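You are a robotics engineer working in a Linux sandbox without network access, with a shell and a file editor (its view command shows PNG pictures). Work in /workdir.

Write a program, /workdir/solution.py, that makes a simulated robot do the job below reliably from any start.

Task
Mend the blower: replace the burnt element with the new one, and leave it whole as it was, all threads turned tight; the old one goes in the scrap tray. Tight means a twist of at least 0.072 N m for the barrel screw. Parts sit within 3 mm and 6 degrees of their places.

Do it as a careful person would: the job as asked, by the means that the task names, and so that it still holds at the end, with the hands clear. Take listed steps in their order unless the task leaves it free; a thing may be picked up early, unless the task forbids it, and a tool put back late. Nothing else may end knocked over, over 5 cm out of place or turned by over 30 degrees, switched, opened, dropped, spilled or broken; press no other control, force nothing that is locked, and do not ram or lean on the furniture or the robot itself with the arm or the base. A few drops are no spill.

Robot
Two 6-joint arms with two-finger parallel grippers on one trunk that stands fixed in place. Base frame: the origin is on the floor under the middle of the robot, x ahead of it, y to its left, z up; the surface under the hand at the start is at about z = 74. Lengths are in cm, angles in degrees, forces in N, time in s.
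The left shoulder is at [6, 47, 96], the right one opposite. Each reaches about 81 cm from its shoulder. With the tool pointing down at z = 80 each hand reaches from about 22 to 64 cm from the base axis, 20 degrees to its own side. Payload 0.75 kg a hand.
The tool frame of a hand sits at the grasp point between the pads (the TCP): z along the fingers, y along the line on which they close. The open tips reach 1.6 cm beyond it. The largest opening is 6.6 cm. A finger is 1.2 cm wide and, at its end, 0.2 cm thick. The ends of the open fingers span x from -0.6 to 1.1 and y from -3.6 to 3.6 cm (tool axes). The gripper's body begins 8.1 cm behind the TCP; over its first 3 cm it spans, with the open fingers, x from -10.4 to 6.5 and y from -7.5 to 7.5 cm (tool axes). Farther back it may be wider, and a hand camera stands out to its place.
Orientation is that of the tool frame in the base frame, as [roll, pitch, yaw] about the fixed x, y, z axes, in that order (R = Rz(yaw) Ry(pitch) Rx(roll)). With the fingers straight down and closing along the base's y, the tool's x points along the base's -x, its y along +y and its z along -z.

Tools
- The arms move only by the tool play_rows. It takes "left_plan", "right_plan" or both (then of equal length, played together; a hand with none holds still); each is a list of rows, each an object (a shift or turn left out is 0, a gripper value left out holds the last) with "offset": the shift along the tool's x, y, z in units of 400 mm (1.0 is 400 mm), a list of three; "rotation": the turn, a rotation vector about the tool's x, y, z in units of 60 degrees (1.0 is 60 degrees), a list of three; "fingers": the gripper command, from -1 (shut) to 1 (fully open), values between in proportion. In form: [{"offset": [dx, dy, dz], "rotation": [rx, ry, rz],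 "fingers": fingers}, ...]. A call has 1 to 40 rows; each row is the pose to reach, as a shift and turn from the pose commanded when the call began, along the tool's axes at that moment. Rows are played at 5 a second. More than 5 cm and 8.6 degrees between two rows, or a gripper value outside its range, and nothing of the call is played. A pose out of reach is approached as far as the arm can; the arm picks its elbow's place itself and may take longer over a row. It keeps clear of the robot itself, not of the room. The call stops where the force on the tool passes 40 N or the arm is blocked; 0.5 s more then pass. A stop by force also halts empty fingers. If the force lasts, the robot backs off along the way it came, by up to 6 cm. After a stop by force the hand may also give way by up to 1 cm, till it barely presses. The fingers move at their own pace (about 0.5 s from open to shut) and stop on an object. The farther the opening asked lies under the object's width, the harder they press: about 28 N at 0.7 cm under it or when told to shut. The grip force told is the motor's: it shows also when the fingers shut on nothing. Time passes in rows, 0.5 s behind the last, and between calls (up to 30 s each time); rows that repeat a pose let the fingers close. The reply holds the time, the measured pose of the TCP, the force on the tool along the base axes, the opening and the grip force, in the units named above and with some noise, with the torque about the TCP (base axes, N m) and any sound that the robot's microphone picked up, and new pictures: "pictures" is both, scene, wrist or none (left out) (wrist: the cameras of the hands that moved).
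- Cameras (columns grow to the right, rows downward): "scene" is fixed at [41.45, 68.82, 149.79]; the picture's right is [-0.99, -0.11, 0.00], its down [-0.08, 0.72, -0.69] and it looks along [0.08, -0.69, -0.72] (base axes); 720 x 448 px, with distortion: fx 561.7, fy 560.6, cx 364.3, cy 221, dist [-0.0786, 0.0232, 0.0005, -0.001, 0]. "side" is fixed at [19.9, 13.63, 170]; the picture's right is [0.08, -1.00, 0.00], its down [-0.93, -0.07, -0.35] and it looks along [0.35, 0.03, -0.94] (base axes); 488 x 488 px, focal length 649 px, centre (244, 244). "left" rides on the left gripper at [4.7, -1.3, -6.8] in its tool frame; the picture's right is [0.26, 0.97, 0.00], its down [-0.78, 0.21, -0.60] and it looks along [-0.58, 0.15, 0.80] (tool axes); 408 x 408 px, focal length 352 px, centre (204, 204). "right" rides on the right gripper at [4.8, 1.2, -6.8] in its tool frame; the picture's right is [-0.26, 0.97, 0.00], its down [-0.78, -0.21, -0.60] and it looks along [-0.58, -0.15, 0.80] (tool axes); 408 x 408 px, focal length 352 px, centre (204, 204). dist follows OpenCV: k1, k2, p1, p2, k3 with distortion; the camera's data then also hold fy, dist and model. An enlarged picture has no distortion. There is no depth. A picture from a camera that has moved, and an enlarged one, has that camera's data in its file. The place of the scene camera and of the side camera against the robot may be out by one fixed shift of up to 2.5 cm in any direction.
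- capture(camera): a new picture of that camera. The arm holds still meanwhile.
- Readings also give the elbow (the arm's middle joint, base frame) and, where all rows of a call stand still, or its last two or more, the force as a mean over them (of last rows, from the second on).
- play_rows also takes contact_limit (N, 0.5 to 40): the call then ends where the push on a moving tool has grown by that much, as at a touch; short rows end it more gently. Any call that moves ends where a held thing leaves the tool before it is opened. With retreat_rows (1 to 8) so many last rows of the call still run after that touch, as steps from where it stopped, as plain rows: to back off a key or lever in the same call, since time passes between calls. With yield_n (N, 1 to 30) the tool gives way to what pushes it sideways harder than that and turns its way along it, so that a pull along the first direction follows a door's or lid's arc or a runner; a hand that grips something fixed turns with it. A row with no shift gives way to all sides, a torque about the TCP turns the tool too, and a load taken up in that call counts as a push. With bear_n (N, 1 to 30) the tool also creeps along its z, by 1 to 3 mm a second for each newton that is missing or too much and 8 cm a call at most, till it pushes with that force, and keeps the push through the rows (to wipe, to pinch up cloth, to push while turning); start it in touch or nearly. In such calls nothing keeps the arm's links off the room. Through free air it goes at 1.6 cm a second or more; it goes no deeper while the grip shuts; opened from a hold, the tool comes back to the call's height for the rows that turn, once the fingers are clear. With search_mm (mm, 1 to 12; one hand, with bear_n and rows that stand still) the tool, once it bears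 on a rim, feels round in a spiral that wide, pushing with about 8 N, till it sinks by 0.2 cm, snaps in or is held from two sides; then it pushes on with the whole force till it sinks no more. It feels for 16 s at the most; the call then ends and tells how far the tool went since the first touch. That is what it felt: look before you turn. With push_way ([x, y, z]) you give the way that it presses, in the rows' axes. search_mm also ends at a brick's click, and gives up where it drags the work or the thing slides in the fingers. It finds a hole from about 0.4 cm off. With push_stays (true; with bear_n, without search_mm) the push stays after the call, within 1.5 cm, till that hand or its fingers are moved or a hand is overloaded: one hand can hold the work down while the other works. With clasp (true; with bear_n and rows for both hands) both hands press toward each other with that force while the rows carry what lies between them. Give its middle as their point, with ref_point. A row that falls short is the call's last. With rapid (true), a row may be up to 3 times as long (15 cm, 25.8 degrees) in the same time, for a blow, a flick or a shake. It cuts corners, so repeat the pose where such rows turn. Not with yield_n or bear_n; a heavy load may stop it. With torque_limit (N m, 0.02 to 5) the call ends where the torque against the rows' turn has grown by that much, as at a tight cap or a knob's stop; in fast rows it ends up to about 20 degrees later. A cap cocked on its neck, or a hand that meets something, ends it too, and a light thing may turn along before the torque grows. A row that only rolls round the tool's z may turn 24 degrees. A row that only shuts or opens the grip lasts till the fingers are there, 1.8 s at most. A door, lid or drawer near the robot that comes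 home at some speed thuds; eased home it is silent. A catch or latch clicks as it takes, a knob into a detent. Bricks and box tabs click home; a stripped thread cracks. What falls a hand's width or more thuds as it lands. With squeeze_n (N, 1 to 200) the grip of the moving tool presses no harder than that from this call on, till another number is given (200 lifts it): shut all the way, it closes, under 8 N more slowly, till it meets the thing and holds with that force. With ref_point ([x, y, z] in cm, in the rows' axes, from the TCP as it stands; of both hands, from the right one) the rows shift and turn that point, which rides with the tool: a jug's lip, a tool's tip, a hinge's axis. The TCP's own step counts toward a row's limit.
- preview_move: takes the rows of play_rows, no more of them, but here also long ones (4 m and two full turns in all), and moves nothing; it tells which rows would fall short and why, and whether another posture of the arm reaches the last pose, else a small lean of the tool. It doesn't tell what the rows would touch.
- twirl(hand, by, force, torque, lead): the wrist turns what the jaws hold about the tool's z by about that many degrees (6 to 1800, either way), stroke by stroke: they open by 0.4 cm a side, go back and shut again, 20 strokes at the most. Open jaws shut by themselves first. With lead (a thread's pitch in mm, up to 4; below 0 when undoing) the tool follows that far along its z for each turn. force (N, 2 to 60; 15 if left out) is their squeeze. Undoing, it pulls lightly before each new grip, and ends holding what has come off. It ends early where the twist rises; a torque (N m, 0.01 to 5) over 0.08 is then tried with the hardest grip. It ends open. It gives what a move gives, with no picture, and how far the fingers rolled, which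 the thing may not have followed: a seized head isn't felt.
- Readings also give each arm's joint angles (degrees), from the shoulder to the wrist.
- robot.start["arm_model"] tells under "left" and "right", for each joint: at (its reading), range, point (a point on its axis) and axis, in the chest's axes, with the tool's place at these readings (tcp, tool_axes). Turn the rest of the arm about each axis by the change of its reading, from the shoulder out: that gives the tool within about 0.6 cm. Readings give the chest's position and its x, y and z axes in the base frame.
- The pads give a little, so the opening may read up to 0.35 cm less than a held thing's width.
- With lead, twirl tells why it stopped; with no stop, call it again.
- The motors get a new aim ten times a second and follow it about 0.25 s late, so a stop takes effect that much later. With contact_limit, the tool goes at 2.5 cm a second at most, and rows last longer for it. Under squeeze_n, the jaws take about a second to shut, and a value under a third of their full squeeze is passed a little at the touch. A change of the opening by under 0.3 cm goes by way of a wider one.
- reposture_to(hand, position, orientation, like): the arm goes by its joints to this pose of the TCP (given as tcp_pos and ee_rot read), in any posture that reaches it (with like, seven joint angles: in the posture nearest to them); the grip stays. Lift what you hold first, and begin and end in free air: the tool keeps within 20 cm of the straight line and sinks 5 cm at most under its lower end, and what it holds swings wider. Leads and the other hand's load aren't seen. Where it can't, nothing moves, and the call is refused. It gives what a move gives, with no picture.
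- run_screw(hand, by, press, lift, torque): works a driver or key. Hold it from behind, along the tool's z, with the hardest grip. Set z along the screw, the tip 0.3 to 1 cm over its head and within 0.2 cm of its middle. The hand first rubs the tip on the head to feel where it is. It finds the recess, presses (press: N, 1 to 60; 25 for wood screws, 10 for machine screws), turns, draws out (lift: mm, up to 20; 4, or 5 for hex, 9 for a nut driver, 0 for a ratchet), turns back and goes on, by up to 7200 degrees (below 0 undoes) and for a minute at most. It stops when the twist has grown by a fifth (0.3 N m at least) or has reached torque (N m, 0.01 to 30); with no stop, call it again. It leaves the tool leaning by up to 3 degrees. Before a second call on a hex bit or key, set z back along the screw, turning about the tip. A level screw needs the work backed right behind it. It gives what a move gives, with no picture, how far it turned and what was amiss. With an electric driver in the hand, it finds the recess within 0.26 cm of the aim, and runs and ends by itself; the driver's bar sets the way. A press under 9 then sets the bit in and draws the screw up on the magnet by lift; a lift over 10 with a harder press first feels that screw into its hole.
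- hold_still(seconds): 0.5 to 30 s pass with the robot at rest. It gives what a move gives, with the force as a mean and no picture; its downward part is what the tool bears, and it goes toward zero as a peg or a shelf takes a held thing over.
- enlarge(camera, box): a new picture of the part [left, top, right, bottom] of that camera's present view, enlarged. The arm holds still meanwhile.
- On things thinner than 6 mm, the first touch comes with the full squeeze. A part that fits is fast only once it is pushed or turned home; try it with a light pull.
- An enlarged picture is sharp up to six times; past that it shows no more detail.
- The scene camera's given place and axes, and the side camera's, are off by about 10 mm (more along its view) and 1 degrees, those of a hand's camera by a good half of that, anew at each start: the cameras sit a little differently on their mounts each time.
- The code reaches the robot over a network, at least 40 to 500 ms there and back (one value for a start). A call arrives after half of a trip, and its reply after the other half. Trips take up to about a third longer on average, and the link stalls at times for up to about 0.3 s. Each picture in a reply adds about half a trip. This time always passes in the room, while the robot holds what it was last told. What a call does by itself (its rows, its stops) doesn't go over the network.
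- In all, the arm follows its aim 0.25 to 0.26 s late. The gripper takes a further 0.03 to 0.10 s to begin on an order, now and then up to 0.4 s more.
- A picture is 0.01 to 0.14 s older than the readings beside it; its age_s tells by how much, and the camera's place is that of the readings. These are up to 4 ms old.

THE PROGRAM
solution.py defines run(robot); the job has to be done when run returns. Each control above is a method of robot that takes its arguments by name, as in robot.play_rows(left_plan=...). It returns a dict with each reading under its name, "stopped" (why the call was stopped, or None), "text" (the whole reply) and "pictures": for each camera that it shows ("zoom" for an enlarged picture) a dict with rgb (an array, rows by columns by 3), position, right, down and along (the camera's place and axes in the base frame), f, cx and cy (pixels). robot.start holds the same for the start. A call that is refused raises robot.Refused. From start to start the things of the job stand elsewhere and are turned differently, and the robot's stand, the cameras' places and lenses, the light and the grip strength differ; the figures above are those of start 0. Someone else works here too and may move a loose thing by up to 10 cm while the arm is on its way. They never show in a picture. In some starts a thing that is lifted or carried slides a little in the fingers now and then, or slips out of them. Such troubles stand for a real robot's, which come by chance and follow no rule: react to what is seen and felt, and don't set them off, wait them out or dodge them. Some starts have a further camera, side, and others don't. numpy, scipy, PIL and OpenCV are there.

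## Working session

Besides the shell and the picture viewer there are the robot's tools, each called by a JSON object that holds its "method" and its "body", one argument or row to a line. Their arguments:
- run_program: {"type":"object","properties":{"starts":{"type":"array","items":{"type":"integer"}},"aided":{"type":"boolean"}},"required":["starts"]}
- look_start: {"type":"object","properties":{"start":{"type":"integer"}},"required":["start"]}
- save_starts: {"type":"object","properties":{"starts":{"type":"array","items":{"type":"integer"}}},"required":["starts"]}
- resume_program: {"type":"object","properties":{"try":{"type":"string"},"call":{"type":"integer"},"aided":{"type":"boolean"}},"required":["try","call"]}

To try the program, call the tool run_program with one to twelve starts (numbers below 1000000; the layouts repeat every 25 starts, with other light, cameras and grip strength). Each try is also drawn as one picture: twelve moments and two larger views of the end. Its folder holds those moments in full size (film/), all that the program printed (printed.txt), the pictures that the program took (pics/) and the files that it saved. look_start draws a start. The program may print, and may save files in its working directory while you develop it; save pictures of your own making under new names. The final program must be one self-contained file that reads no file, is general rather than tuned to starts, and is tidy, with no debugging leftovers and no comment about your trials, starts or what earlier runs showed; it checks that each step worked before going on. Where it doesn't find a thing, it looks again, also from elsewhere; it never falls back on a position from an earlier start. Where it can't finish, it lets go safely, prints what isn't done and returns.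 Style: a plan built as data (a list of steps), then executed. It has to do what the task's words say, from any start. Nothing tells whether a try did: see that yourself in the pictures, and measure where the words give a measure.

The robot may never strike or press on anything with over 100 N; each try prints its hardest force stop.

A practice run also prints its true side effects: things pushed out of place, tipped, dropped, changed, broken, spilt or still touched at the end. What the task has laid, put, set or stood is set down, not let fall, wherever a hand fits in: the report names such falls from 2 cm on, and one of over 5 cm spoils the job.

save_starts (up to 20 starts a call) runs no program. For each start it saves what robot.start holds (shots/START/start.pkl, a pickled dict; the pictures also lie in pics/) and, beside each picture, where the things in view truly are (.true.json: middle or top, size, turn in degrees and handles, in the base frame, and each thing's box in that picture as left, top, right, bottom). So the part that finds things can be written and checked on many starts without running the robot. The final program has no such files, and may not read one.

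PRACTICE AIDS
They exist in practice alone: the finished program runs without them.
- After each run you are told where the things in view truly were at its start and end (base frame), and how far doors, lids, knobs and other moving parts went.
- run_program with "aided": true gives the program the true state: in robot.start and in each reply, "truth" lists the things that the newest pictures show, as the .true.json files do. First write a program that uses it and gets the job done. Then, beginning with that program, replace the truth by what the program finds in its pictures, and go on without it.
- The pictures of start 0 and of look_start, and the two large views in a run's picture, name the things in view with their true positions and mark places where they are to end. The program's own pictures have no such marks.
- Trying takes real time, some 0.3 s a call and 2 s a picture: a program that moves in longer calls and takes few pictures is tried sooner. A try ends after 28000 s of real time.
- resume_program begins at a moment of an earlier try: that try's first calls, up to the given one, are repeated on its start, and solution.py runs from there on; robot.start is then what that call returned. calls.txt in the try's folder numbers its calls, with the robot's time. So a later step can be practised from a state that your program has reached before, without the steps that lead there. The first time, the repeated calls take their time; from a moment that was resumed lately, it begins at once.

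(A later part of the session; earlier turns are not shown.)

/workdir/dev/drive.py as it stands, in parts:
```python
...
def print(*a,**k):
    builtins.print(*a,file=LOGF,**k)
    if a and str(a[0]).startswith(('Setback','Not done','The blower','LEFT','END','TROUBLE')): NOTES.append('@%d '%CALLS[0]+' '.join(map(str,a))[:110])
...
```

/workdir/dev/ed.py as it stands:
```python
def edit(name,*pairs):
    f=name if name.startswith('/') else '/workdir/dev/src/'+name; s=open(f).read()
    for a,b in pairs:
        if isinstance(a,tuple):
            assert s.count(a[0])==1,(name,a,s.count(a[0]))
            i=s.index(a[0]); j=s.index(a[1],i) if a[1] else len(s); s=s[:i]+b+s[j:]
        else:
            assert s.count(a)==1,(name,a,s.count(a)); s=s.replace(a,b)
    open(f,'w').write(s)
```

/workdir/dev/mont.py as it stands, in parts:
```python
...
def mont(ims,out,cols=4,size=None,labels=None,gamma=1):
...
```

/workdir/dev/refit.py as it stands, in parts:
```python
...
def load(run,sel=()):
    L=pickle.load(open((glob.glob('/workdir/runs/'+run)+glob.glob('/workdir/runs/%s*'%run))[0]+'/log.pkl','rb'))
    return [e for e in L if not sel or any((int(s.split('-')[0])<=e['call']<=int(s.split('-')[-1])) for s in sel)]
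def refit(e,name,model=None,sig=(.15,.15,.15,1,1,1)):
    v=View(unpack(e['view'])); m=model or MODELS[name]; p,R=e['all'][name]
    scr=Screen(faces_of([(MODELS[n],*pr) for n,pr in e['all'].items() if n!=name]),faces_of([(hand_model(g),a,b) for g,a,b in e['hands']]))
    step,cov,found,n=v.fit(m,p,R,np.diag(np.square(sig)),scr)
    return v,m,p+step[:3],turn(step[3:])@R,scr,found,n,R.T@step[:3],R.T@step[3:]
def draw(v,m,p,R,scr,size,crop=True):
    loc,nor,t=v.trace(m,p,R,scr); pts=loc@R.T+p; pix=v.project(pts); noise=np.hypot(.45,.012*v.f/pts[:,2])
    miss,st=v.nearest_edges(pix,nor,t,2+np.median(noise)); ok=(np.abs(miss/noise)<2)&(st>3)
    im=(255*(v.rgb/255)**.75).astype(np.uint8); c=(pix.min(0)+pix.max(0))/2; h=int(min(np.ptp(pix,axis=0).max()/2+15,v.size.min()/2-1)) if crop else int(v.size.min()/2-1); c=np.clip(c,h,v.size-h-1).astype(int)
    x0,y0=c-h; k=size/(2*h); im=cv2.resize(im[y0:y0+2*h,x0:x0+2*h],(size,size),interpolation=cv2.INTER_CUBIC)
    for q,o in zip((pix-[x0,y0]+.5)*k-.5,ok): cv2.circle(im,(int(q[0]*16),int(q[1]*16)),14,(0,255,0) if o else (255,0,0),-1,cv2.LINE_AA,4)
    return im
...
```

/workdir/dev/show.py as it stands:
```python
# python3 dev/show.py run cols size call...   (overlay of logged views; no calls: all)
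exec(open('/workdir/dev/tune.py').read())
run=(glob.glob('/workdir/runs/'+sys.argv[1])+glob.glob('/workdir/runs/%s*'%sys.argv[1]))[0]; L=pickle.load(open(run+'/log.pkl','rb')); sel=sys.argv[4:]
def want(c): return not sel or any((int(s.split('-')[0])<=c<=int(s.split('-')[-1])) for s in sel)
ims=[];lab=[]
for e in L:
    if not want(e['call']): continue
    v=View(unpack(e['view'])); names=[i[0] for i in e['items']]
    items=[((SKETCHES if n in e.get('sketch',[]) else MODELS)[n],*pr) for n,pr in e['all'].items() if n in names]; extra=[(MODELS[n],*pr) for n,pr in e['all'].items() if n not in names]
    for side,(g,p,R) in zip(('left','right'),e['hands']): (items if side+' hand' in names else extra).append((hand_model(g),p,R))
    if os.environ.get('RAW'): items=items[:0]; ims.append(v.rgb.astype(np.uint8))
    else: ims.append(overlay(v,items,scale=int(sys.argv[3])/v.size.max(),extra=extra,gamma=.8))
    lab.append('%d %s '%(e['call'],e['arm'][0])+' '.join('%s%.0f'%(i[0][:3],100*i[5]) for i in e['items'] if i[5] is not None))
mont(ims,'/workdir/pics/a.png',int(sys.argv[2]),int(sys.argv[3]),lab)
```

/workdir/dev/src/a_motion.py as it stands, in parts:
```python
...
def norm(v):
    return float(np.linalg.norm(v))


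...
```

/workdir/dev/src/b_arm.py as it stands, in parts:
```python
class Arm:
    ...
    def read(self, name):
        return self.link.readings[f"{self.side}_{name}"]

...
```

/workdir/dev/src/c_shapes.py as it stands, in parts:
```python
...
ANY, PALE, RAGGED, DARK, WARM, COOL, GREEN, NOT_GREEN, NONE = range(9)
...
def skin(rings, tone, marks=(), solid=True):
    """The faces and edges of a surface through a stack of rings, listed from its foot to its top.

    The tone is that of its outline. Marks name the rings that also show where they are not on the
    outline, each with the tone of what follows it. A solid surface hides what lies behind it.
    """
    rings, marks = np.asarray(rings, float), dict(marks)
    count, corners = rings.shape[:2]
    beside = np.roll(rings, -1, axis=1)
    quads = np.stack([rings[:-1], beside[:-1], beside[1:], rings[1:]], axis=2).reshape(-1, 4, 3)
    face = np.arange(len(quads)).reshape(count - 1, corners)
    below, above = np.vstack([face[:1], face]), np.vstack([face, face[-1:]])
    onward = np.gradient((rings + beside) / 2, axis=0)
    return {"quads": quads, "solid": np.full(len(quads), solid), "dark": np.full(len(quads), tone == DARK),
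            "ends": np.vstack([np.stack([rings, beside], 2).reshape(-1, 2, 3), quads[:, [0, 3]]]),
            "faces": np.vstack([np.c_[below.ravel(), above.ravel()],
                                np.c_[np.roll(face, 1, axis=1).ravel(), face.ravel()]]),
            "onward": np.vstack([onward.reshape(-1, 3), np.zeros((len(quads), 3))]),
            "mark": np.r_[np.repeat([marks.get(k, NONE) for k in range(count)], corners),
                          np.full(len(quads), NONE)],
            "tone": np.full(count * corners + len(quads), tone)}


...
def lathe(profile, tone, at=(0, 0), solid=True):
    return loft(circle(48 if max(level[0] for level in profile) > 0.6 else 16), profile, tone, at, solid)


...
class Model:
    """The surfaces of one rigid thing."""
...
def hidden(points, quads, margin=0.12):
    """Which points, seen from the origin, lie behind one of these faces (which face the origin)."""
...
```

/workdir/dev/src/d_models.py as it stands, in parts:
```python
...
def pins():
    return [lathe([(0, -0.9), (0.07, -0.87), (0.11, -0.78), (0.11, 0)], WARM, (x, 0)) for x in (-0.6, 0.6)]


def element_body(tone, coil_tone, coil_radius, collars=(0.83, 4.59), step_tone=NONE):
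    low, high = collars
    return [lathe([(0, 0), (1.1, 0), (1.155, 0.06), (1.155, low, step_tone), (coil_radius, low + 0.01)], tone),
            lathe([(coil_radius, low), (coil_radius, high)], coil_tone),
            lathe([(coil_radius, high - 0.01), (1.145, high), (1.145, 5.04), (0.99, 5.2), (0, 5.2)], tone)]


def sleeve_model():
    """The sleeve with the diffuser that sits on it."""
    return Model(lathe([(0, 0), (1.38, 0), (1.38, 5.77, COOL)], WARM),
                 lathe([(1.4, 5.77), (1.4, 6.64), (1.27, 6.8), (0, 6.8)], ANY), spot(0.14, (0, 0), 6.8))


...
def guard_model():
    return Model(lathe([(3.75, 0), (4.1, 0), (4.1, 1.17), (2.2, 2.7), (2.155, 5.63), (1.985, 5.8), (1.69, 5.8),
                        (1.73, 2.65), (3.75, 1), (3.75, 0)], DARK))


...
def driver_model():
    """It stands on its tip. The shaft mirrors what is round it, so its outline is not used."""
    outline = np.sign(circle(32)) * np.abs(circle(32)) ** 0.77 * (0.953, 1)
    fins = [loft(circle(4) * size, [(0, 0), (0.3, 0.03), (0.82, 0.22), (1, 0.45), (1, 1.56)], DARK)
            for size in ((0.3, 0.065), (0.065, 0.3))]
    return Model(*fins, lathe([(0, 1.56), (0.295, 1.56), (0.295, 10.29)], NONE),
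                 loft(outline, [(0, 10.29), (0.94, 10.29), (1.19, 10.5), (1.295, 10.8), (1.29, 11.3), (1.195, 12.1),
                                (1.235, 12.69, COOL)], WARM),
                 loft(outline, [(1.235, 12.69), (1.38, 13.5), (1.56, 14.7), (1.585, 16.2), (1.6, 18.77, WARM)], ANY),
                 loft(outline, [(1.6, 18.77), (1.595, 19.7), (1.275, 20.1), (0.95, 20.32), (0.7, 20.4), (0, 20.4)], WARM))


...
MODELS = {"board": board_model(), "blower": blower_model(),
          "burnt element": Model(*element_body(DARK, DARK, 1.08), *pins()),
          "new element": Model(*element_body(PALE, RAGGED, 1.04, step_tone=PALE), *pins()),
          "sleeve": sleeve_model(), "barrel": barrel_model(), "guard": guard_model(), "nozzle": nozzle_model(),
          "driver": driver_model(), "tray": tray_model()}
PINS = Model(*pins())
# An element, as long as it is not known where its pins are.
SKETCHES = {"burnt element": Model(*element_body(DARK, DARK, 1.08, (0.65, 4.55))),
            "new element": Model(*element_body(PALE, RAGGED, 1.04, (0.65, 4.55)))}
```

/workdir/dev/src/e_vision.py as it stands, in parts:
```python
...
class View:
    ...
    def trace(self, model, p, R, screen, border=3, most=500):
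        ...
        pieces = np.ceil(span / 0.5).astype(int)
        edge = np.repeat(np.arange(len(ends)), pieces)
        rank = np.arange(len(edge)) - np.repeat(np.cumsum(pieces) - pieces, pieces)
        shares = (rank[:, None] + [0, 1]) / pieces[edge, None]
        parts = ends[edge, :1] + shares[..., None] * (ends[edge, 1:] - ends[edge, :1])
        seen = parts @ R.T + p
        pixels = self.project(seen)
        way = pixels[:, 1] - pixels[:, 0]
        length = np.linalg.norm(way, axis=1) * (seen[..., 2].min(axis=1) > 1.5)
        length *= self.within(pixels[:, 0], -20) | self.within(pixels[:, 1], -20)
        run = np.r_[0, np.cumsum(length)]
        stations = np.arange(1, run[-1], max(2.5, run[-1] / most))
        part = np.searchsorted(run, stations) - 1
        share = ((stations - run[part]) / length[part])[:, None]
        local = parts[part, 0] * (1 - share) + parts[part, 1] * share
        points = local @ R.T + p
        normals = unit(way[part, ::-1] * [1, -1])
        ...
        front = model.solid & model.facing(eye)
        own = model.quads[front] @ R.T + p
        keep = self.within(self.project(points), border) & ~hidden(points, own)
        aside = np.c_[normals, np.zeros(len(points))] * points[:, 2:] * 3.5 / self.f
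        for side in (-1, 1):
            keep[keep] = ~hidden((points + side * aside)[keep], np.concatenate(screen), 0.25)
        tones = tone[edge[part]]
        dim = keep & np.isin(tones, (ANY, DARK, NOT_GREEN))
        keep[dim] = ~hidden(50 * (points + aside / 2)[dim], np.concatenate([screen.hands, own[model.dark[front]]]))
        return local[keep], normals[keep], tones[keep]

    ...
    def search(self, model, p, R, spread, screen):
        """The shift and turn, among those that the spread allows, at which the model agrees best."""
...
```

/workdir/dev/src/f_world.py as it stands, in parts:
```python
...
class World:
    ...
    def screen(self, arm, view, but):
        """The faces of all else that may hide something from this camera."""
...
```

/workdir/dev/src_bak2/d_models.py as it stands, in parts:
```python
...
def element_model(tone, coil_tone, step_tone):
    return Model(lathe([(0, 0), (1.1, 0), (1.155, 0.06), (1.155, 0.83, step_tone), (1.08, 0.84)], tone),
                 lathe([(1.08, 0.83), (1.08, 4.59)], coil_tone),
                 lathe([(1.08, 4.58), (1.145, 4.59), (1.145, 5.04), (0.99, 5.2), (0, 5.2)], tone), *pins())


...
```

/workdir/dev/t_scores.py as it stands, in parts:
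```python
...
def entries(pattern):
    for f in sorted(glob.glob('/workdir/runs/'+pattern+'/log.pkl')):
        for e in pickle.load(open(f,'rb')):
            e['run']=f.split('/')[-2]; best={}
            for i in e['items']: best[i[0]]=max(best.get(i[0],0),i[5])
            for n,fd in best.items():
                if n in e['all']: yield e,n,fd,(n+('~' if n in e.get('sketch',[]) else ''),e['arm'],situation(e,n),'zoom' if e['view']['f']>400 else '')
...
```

View /workdir/pics/a.png

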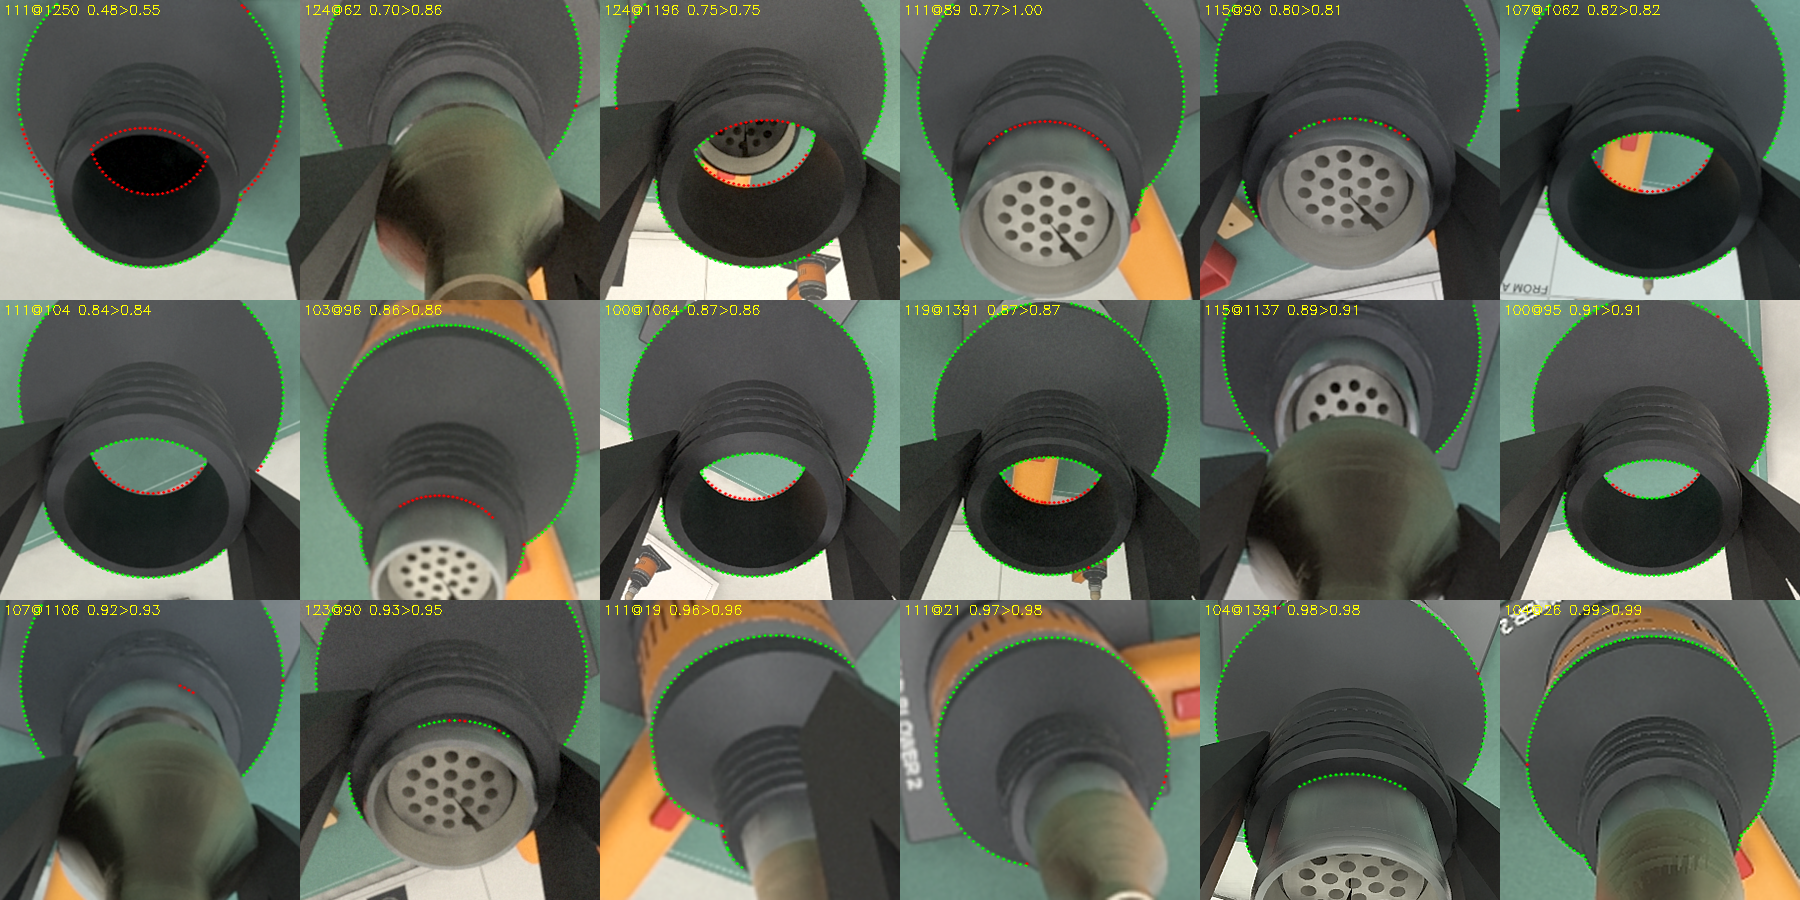

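```bash
cd /workdir; cp -r dev/src dev/src_bak6; python3 - <<'E'
exec(open('/workdir/dev/ed.py').read())
edit('c_shapes.py',
('''    The tone is that of its outline. Marks name the rings that also show where they are not on the
    outline, each with the tone of what follows it. A solid surface hides what lies behind it.
    """
    rings, marks = np.asarray(rings, float), dict(marks)
    count, corners = rings.shape[:2]
''','''    The tone is that of its outline: one for all, or one for each ring. Marks name the rings that also
    show where they are not on the outline, each with the tone of what follows it.
    A solid surface hides what lies behind it.
    """
    rings, marks = np.asarray(rings, float), dict(marks)
    count, corners = rings.shape[:2]
    tones = np.repeat(np.broadcast_to(tone, count), corners)
'''),
('''"dark": np.full(len(quads), tone == DARK),''','''"dark": tones[:len(quads)] == DARK,'''),
('''"tone": np.full(count * corners + len(quads), tone)}''','''"tone": np.r_[tones, tones[:len(quads)]]}'''))
edit('d_models.py',
(('def element_body','def sleeve_model'),'''def element_model(tone, coil_tone, coil_radius, step_tone=NONE):
    return Model(lathe([(0, 0), (1.14, 0, step_tone), (1.155, 0.03), (1.155, 0.83, step_tone), (coil_radius, 0.84)],
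                       [ANY, ANY, tone, tone, tone]),
                 lathe([(coil_radius, 0.83), (coil_radius, 4.59)], coil_tone),
                 lathe([(coil_radius, 4.58), (1.145, 4.59), (1.145, 5.04), (0.99, 5.2), (0, 5.2)], tone), *pins())


def element_sketch(tone, coil_tone, coil_radius):
    """An element, as long as it is not known at which end its pins are."""
    return Model(lathe([(0, 0), (1.07, 0), (1.15, 0.08), (1.15, 0.62)], tone),
                 lathe([(coil_radius, 0.62), (coil_radius, 4.58)], coil_tone),
                 lathe([(1.15, 4.58), (1.15, 5.12), (1.07, 5.2), (0, 5.2)], tone))


'''),
('''(1.73, 2.65), (3.75, 1), (3.75, 0)], DARK))''','''(1.73, 2.65), (3.75, 1), (3.75, 0)], [DARK] * 6 + [NONE] * 4))'''),
('''(1.235, 12.69, COOL)], WARM),''','''(1.235, 12.69, COOL)], [ANY] * 3 + [WARM] * 4),'''),
(('          "burnt element": Model(*element_body','          "sleeve": sleeve_model'),'''          "burnt element": element_model(DARK, DARK, 1.08), "new element": element_model(PALE, RAGGED, 1.04, PALE),
'''),
(('# An element, as long as it is not known where its pins are.',None),'''SKETCHES = {"burnt element": element_sketch(DARK, DARK, 1.08), "new element": element_sketch(PALE, RAGGED, 1.04)}
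'''))
edit('e_vision.py',
('(seen[..., 2].min(axis=1) > 1.5)','(seen[..., 2].min(axis=1) > 3.5)'),
('''        keep[dim] = ~hidden(50 * (points + aside / 2)[dim], np.concatenate([screen.hands, own[model.dark[front]]]))
''','''        keep[dim] = ~(hidden(50 * (points + aside / 2)[dim], np.concatenate([screen.hands, own[model.dark[front]]]))
                      | hidden(50 * (points - aside)[dim], screen.hands))
'''))
E
cat > dev/t_cmp.py <<'E'
# python3 dev/t_cmp.py GLOB REGEX [MAX]: refits logged views with the present models; old and new found shares and the shift
exec(open('/workdir/dev/t_scores.py').read().rsplit('\nif __'+'name__',1)[0])
import re,random
S=collections.defaultdict(list)
for x in entries(sys.argv[1]):
    if x[2]>.45 and re.search(sys.argv[2],' '.join(x[3])): S[x[3]].append(x)
for k in sorted(S):
    random.seed(0); out=[]
    for e,n,fd,key in random.sample(S[k],min(len(S[k]),int(sys.argv[3]))):
        v,m,p,R,scr,f,c,d,r=refit(e,n,(SKETCHES if '~' in key[0] else MODELS)[n],(.1,.1,.1,1,1,1)); out.append((fd,f,c,norm(d[:2]),d[2],e['run'][-3:],e['call']))
    A=np.array([o[:5] for o in out]); q=lambda j:np.percentile(A[:,j],[0,15,50])
    print('%-32s n%3d'%(' '.join(k),len(A)),'old',q(0),'new',q(1),'pts',q(2)[[0,2]].astype(int),'dxy %.2f dz %.2f'%(np.median(A[:,3]),np.median(A[:,4])),' '.join('%s@%d'%o[5:] for o in sorted(out,key=lambda o:o[1])[:3] if o[1]<.62))
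E
time python3 dev/t_cmp.py '07[59]_*' 'element|guard|driver' 30
```

```text
burnt element left own           n 30 old [0.46 0.74 0.87] new [0.79 0.82 0.89] pts [ 95 120] dxy 0.01 dz 0.01 
burnt element left stack         n 30 old [0.71 0.76 0.88] new [0.71 0.76 0.85] pts [ 17 145] dxy 0.01 dz 0.00 
burnt element right other        n 30 old [0.7  0.74 0.81] new [0.71 0.74 0.79] pts [110 143] dxy 0.01 dz 0.02 
burnt element right own          n 30 old [0.58 0.65 0.78] new [0.62 0.66 0.73] pts [118 182] dxy 0.02 dz 0.02 107@566
burnt element~ right far         n 30 old [0.8  0.89 0.94] new [0.81 0.9  0.94] pts [52 63] dxy 0.01 dz -0.02 
driver left mid                  n  1 old [0.93 0.93 0.93] new [0.93 0.93 0.93] pts [199 199] dxy 0.01 dz -0.00 
driver left near                 n  2 old [0.95 0.95 0.95] new [0.94 0.94 0.95] pts [294 344] dxy 0.01 dz -0.00 
driver left other                n 30 old [0.82 0.87 0.92] new [0.82 0.88 0.93] pts [159 258] dxy 0.00 dz 0.00 
driver left own                  n 30 old [0.49 0.88 0.92] new [0.65 0.89 0.93] pts [ 99 112] dxy 0.01 dz -0.01 
driver left own zoom             n 30 old [0.92 0.95 0.98] new [0.93 0.95 0.97] pts [38 60] dxy 0.01 dz 0.03 
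driver right far                 n 30 old [0.8  0.84 0.94] new [0.81 0.84 0.94] pts [122 144] dxy 0.02 dz 0.00 
driver right mid                 n 30 old [0.76 0.87 0.91] new [0.76 0.88 0.93] pts [199 217] dxy 0.03 dz 0.00 
driver right near                n 30 old [0.69 0.86 0.91] new [0.71 0.88 0.92] pts [279 324] dxy 0.02 dz 0.00 
driver right other               n 30 old [0.7  0.84 0.92] new [0.71 0.94 0.98] pts [ 63 106] dxy 0.01 dz 0.01 
driver right own                 n 30 old [0.62 0.78 0.82] new [0.36 0.83 0.86] pts [132 232] dxy 0.03 dz 0.01 123@276
guard left far                   n 12 old [0.77 0.78 0.79] new [1. 1. 1.] pts [ 96 109] dxy 0.00 dz -0.00 
guard left mid                   n 20 old [0.65 0.67 0.79] new [0.96 0.97 0.98] pts [186 201] dxy 0.00 dz -0.00 
guard left near                  n 30 old [0.48 0.49 0.71] new [0.93 0.97 0.99] pts [212 235] dxy 0.00 dz 0.00 
guard left own                   n 30 old [0.72 0.78 0.84] new [0.92 0.95 0.99] pts [113 191] dxy 0.01 dz -0.03 
guard left stack                 n 30 old [0.71 0.78 0.89] new [0.91 0.95 0.98] pts [ 80 127] dxy 0.01 dz 0.01 
guard right stack                n 30 old [0.94 0.96 1.  ] new [0.94 0.97 1.  ] pts [19 49] dxy 0.02 dz 0.00 
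new element left mid             n 15 old [0.5  0.7  0.95] new [0.71 0.92 0.96] pts [28 93] dxy 0.01 dz 0.00 
new element left mid zoom        n 21 old [0.55 0.72 0.95] new [0.56 0.88 0.95] pts [209 231] dxy 0.04 dz 0.00 t78@587
new element left near            n 30 old [0.53 0.65 0.89] new [0.59 0.74 0.9 ] pts [ 53 187] dxy 0.02 dz -0.00 t78@692
new element left other           n 30 old [0.8  0.86 0.9 ] new [0.78 0.87 0.9 ] pts [105 150] dxy 0.00 dz 0.00 
new element left own             n 30 old [0.55 0.88 0.93] new [0.53 0.89 0.92] pts [122 206] dxy 0.01 dz -0.00 103@778
new element left stack           n 30 old [0.68 0.75 0.8 ] new [0.   0.74 0.79] pts [ 0 88] dxy 0.01 dz 0.02 t86@1184
new element right mid            n 30 old [0.81 0.87 0.96] new [0.86 0.91 0.96] pts [ 28 127] dxy 0.03 dz 0.01 
new element right mid zoom       n 27 old [0.84 0.89 0.96] new [0.85 0.91 0.97] pts [207 243] dxy 0.04 dz -0.00 
new element right near           n 30 old [0.6  0.82 0.89] new [0.47 0.83 0.89] pts [ 47 221] dxy 0.03 dz 0.03 t95@564
new element right other          n 30 old [0.48 0.63 0.8 ] new [0.58 0.79 0.84] pts [127 148] dxy 0.03 dz 0.02 103@710
new element right other zoom     n 25 old [0.46 0.66 0.77] new [0.58 0.72 0.84] pts [286 360] dxy 0.03 dz 0.01 103@768 103@711
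new element right own            n 30 old [0.61 0.77 0.82] new [0.73 0.81 0.83] pts [ 71 260] dxy 0.02 dz 0.02 
new element~ left far            n 30 old [0.49 0.69 0.85] new [0.71 0.81 0.92] pts [16 28] dxy 0.02 dz -0.00 
new element~ left mid            n 30 old [0.57 0.61 0.79] new [0.51 0.77 0.91] pts [31 55] dxy 0.04 dz -0.01 t78@676 t78@615
new element~ left mid zoom       n 30 old [0.57 0.62 0.78] new [0.67 0.74 0.89] pts [ 70 117] dxy 0.06 dz -0.01 
new element~ right far           n 22 old [0.49 0.65 0.9 ] new [0.42 0.89 0.97] pts [24 34] dxy 0.02 dz -0.01 t95@45 124@45
new element~ right mid           n 30 old [0.53 0.6  0.83] new [0.71 0.87 0.93] pts [42 55] dxy 0.04 dz -0.01 
new element~ right mid zoom      n 30 old [0.53 0.72 0.9 ] new [0.62 0.87 0.92] pts [ 93 116] dxy 0.04 dz -0.01 
real	1m22.308s
user	2m41.006s
sys	0m0.695s
```

```bash
cd /workdir; cat > dev/t_at.py <<'E'
# python3 dev/t_at.py NAME COLS SIZE run@call ...
exec(open('/workdir/dev/t_scores.py').read().rsplit('\nif __'+'name__',1)[0])
name,cols,size=sys.argv[1:4]; ims=[];lab=[]
for s in sys.argv[4:]:
    run,c=s.split('@')
    for e in load(run,[c]):
        if name not in e['all']: continue
        v,m,p,R,scr,f,n,d,r=refit(e,name,(SKETCHES if name in e['sketch'] else MODELS)[name],(.15,.15,.15,1.5,1.5,1.5))
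        if n>=15: ims.append(draw(v,m,p,R,scr,int(size))); lab.append('%s %.2f'%(s[-9:],f))
mont(ims,'/workdir/pics/a.png',int(cols),int(size),lab)
E
python3 dev/t_at.py 'new element' 4 400 075_start95@564 075_start95@45 079_start124@45 075_start78@676 075_start78@615 075_start78@587 075_start78@692 079_start103@697 079_start103@710 079_start103@711 079_start103@677 079_start103@742
```

```text
(no output)
```

View /workdir/pics/a.png

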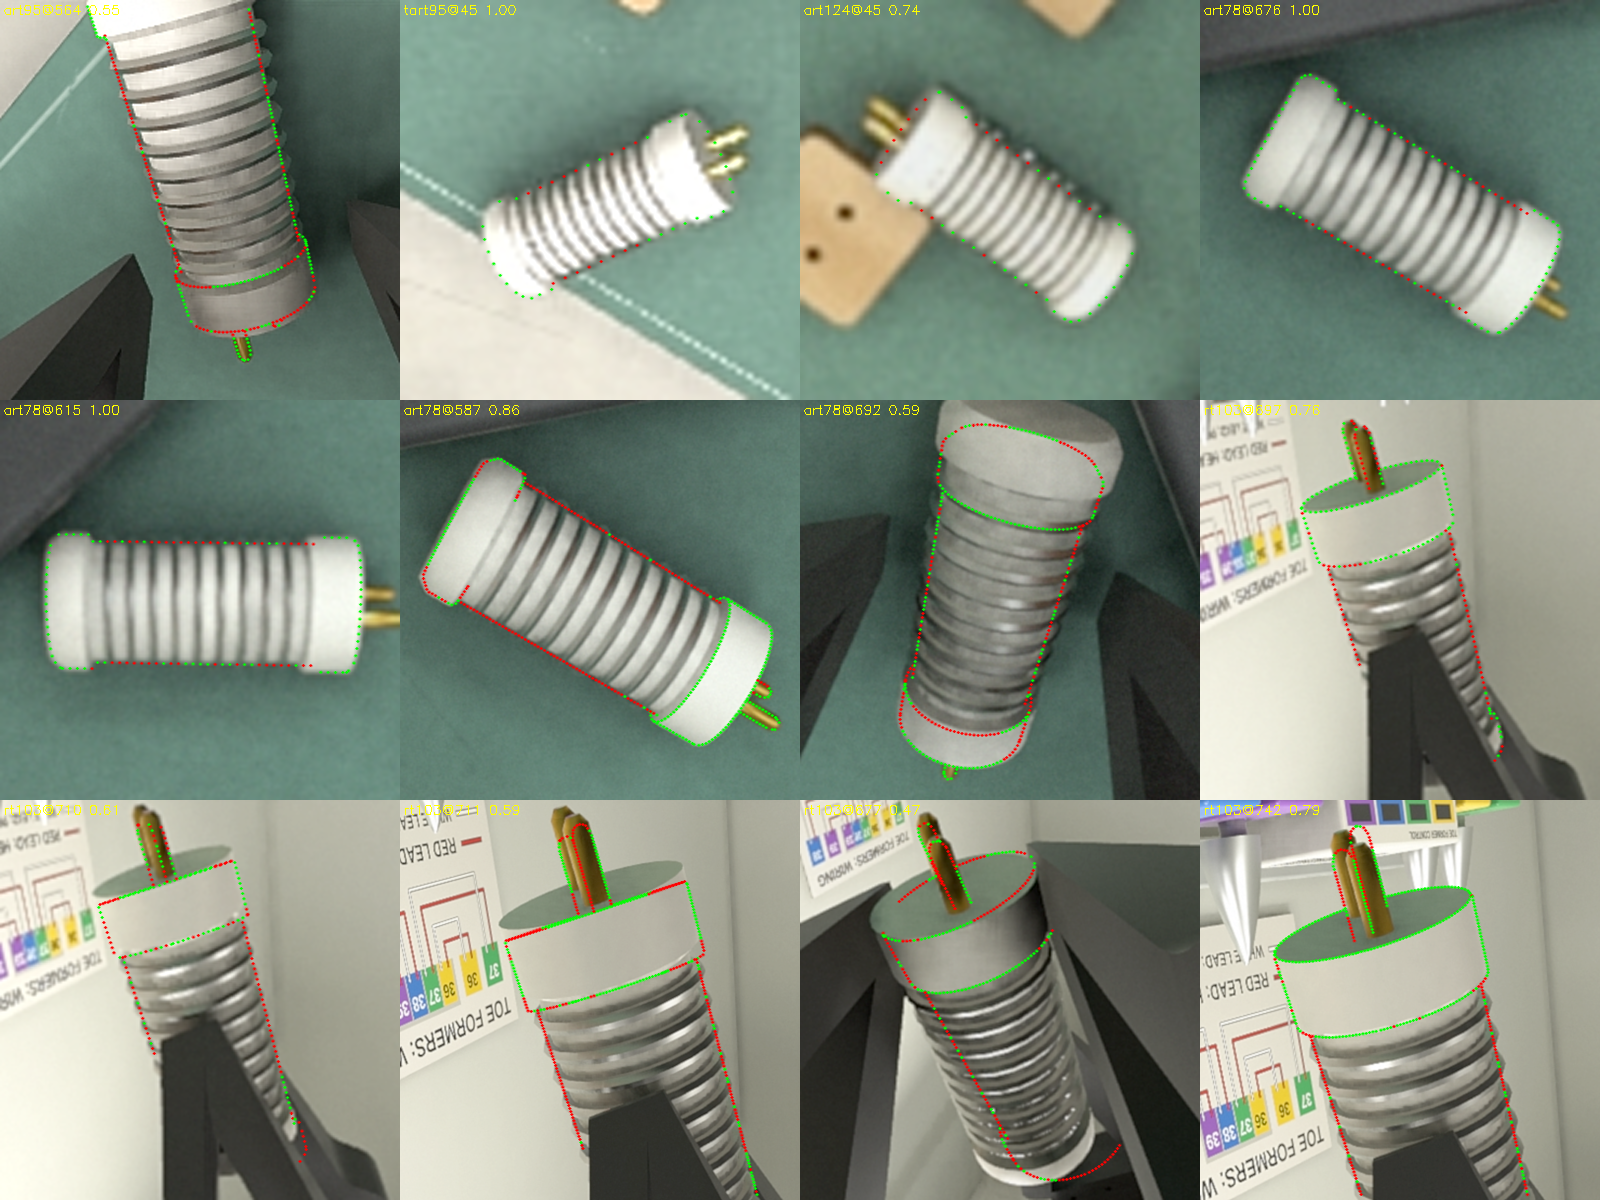

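```bash
cd /workdir; python3 - <<'E'
exec(open('/workdir/dev/t_scores.py').read().rsplit('\nif __'+'name__',1)[0])
for run,sel in (('079_start103','662-692'),('079_start104','665-690'),('079_start107','596-612')):
  print(run)
  for e in load(run,[sel]):
    for n,p0,R0,p,R,f in e['items']:
        g,hp,hR=e['hands'][1]
        print(e['call'],e['arm'],n,'%.2f'%f,'prior in right',hR.T@(p0-hp),hR.T@R0[:,2],'post',hR.T@(p-hp),hR.T@R[:,2])
E
python3 dev/show.py 079_start103 4 400 662-686
```

```text
079_start103
664 right new element 0.90 prior in right [ 0.72 -0.    0.66] [-1. -0.  0.] post [ 0.76 -0.01  0.42] [-1.    0.02  0.02]
670 right new element 0.86 prior in right [ 0.76 -0.01  0.42] [-1.    0.02  0.02] post [ 0.75 -0.02  0.43] [-1.    0.02  0.01]
672 left right hand 0.89 prior in right [-0.07  0.03  0.06] [-0. -0.  1.] post [-0.02  0.01 -0.01] [0. 0. 1.]
672 left new element 0.76 prior in right [ 0.73 -0.01  0.43] [-1.    0.02  0.01] post [ 0.63 -0.15  0.72] [-1.    0.06 -0.04]
672 left new element 0.86 prior in right [ 0.73 -0.01  0.43] [-1.    0.02  0.01] post [ 0.55 -0.71  0.66] [-0.98  0.17 -0.03]
676 left right hand 0.81 prior in right [-0.01 -0.02  0.02] [-0. -0.  1.] post [ 0.02 -0.01  0.  ] [0. 0. 1.]
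676 left new element 0.73 prior in right [ 0.55 -0.71  0.67] [-0.98  0.17 -0.03] post [ 0.68 -0.55  0.72] [-0.99  0.14 -0.04]
676 left new element 0.74 prior in right [ 0.55 -0.71  0.67] [-0.98  0.17 -0.03] post [ 0.85 -0.54  0.73] [-0.99  0.1  -0.04]
677 right new element 0.34 prior in right [ 0.69 -0.55  0.72] [-0.99  0.14 -0.04] post [ 0.67 -0.54  0.71] [-0.99  0.14 -0.04]
677 right left hand 0.40 prior in right [-5.58  0.32  0.46] [ 0.98 -0.17  0.03] post [-5.69  0.34  0.4 ] [ 0.98 -0.17  0.03]
680 left right hand 0.85 prior in right [ 0.    0.01 -0.01] [-0.  0.  1.] post [-0.01  0.   -0.  ] [-0. -0.  1.]
680 left new element 0.64 prior in right [ 0.58 -0.51  0.68] [-0.99  0.14 -0.05] post [ 0.74 -0.57  0.75] [-0.99  0.11 -0.04]
680 left new element 0.66 prior in right [ 0.58 -0.51  0.68] [-0.99  0.14 -0.05] post [ 0.75 -0.57  0.76] [-0.99  0.1  -0.06]
681 right new element 0.29 prior in right [ 0.74 -0.57  0.74] [-0.99  0.11 -0.04] post [ 0.65 -0.48  0.69] [-0.99  0.11 -0.04]
681 right left hand 0.63 prior in right [-3.08  0.12  0.54] [ 0.99 -0.13  0.05] post [-3.12  0.15  0.52] [ 0.99 -0.13  0.04]
689 left new element 0.92 prior in right [ 0.72 -0.56  0.62] [-0.99  0.11 -0.03] post [0.55 0.1  0.46] [-1.    0.01  0.02]
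079_start104
669 right new element 0.79 prior in right [0.91 0.04 0.57] [-1.   -0.01  0.01] post [0.9  0.02 0.59] [-1.   -0.01  0.01]
671 left right hand 0.91 prior in right [-0.06 -0.08  0.  ] [-0. -0.  1.] post [ 0.01 -0.    0.  ] [0. 0. 1.]
671 left new element 0.96 prior in right [0.91 0.02 0.59] [-1.   -0.01  0.01] post [0.85 0.03 0.67] [-1.   -0.01  0.  ]
676 left right hand 0.91 prior in right [ 0.01  0.06 -0.02] [-0. -0.  1.] post [ 0. -0.  0.] [0. 0. 1.]
676 left new element 0.91 prior in right [0.84 0.03 0.67] [-1.   -0.01 -0.  ] post [0.84 0.02 0.65] [-1.   -0.01  0.  ]
677 right new element 0.79 prior in right [0.84 0.02 0.65] [-1.   -0.01  0.  ] post [0.87 0.   0.63] [-1. -0.  0.]
677 right left hand 0.38 prior in right [-5.5  -0.01  0.64] [ 1.    0.01 -0.  ] post [-5.5  -0.01  0.63] [ 1.    0.01 -0.  ]
679 left right hand 0.90 prior in right [-0.01 -0.01  0.02] [-0. -0.  1.] post [-0.01  0.   -0.  ] [0. 0. 1.]
679 left new element 0.56 prior in right [0.86 0.   0.65] [-1. -0.  0.] post [0.67 0.01 0.64] [-1.   -0.    0.03]
679 left new element 0.83 prior in right [0.86 0.   0.65] [-1. -0.  0.] post [ 0.95 -0.41  0.88] [-1.    0.06 -0.04]
680 right new element 0.34 prior in right [ 0.95 -0.41  0.88] [-1.    0.06 -0.04] post [ 0.83 -0.32  0.85] [-1.    0.06 -0.04]
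680 right left hand 0.36 prior in right [-3.08 -0.03  0.71] [1. 0. 0.] post [-3.1  -0.02  0.69] [1. 0. 0.]
686 left new element 0.97 prior in right [ 0.99 -0.4   0.91] [-1.    0.05 -0.05] post [ 0.85 -0.04  0.72] [-1.   -0.    0.01]
079_start107
598 right new element 0.83 prior in right [0.83 0.01 0.92] [-0.99 -0.    0.13] post [0.82 0.   0.94] [-0.99 -0.    0.13]
600 left right hand 0.92 prior in right [-0.02 -0.16  0.01] [-0. -0.  1.] post [-0.03  0.01 -0.  ] [0. 0. 1.]
600 left new element 0.83 prior in right [0.8  0.01 0.94] [-0.99 -0.    0.13] post [ 0.72 -0.17  1.28] [-1.    0.04  0.06]
603 left right hand 0.93 prior in right [-0.03 -0.02  0.02] [-0. -0.  1.] post [-0.01  0.   -0.  ] [0. 0. 1.]
603 left new element 0.80 prior in right [ 0.7  -0.17  1.28] [-1.    0.04  0.06] post [ 0.86 -0.24  1.19] [-1.    0.05  0.08]
604 right new element 0.38 prior in right [ 0.85 -0.24  1.19] [-1.    0.05  0.08] post [ 0.7  -0.11  1.19] [-1.    0.04  0.08]
604 right left hand 0.24 prior in right [-5.69 -0.12  1.74] [ 1.   -0.05 -0.05] post [-5.67 -0.13  1.75] [ 1.   -0.05 -0.05]
607 left right hand 0.90 prior in right [ 0.01 -0.02 -0.03] [-0. -0.  1.] post [-0.01  0.   -0.  ] [0. 0. 1.]
607 left new element 0.65 prior in right [ 0.85 -0.24  1.19] [-1.    0.05  0.08] post [ 0.8  -0.31  1.34] [-1.    0.06  0.05]
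607 left new element 0.65 prior in right [ 0.85 -0.24  1.19] [-1.    0.05  0.08] post [ 0.77 -0.17  1.25] [-1.    0.03  0.07]
608 right new element 0.41 prior in right [ 0.8  -0.31  1.34] [-1.    0.06  0.05] post [ 0.74 -0.26  1.34] [-1.    0.06  0.05]
608 right left hand 0.23 prior in right [-3.   -0.18  1.5 ] [ 1.   -0.04 -0.07] post [-2.98 -0.19  1.51] [ 1.   -0.04 -0.07]
612 left new element 0.90 prior in right [ 0.61 -0.09  1.21] [-1.    0.05  0.06] post [0.59 0.2  0.96] [-0.99 -0.01  0.15]
```

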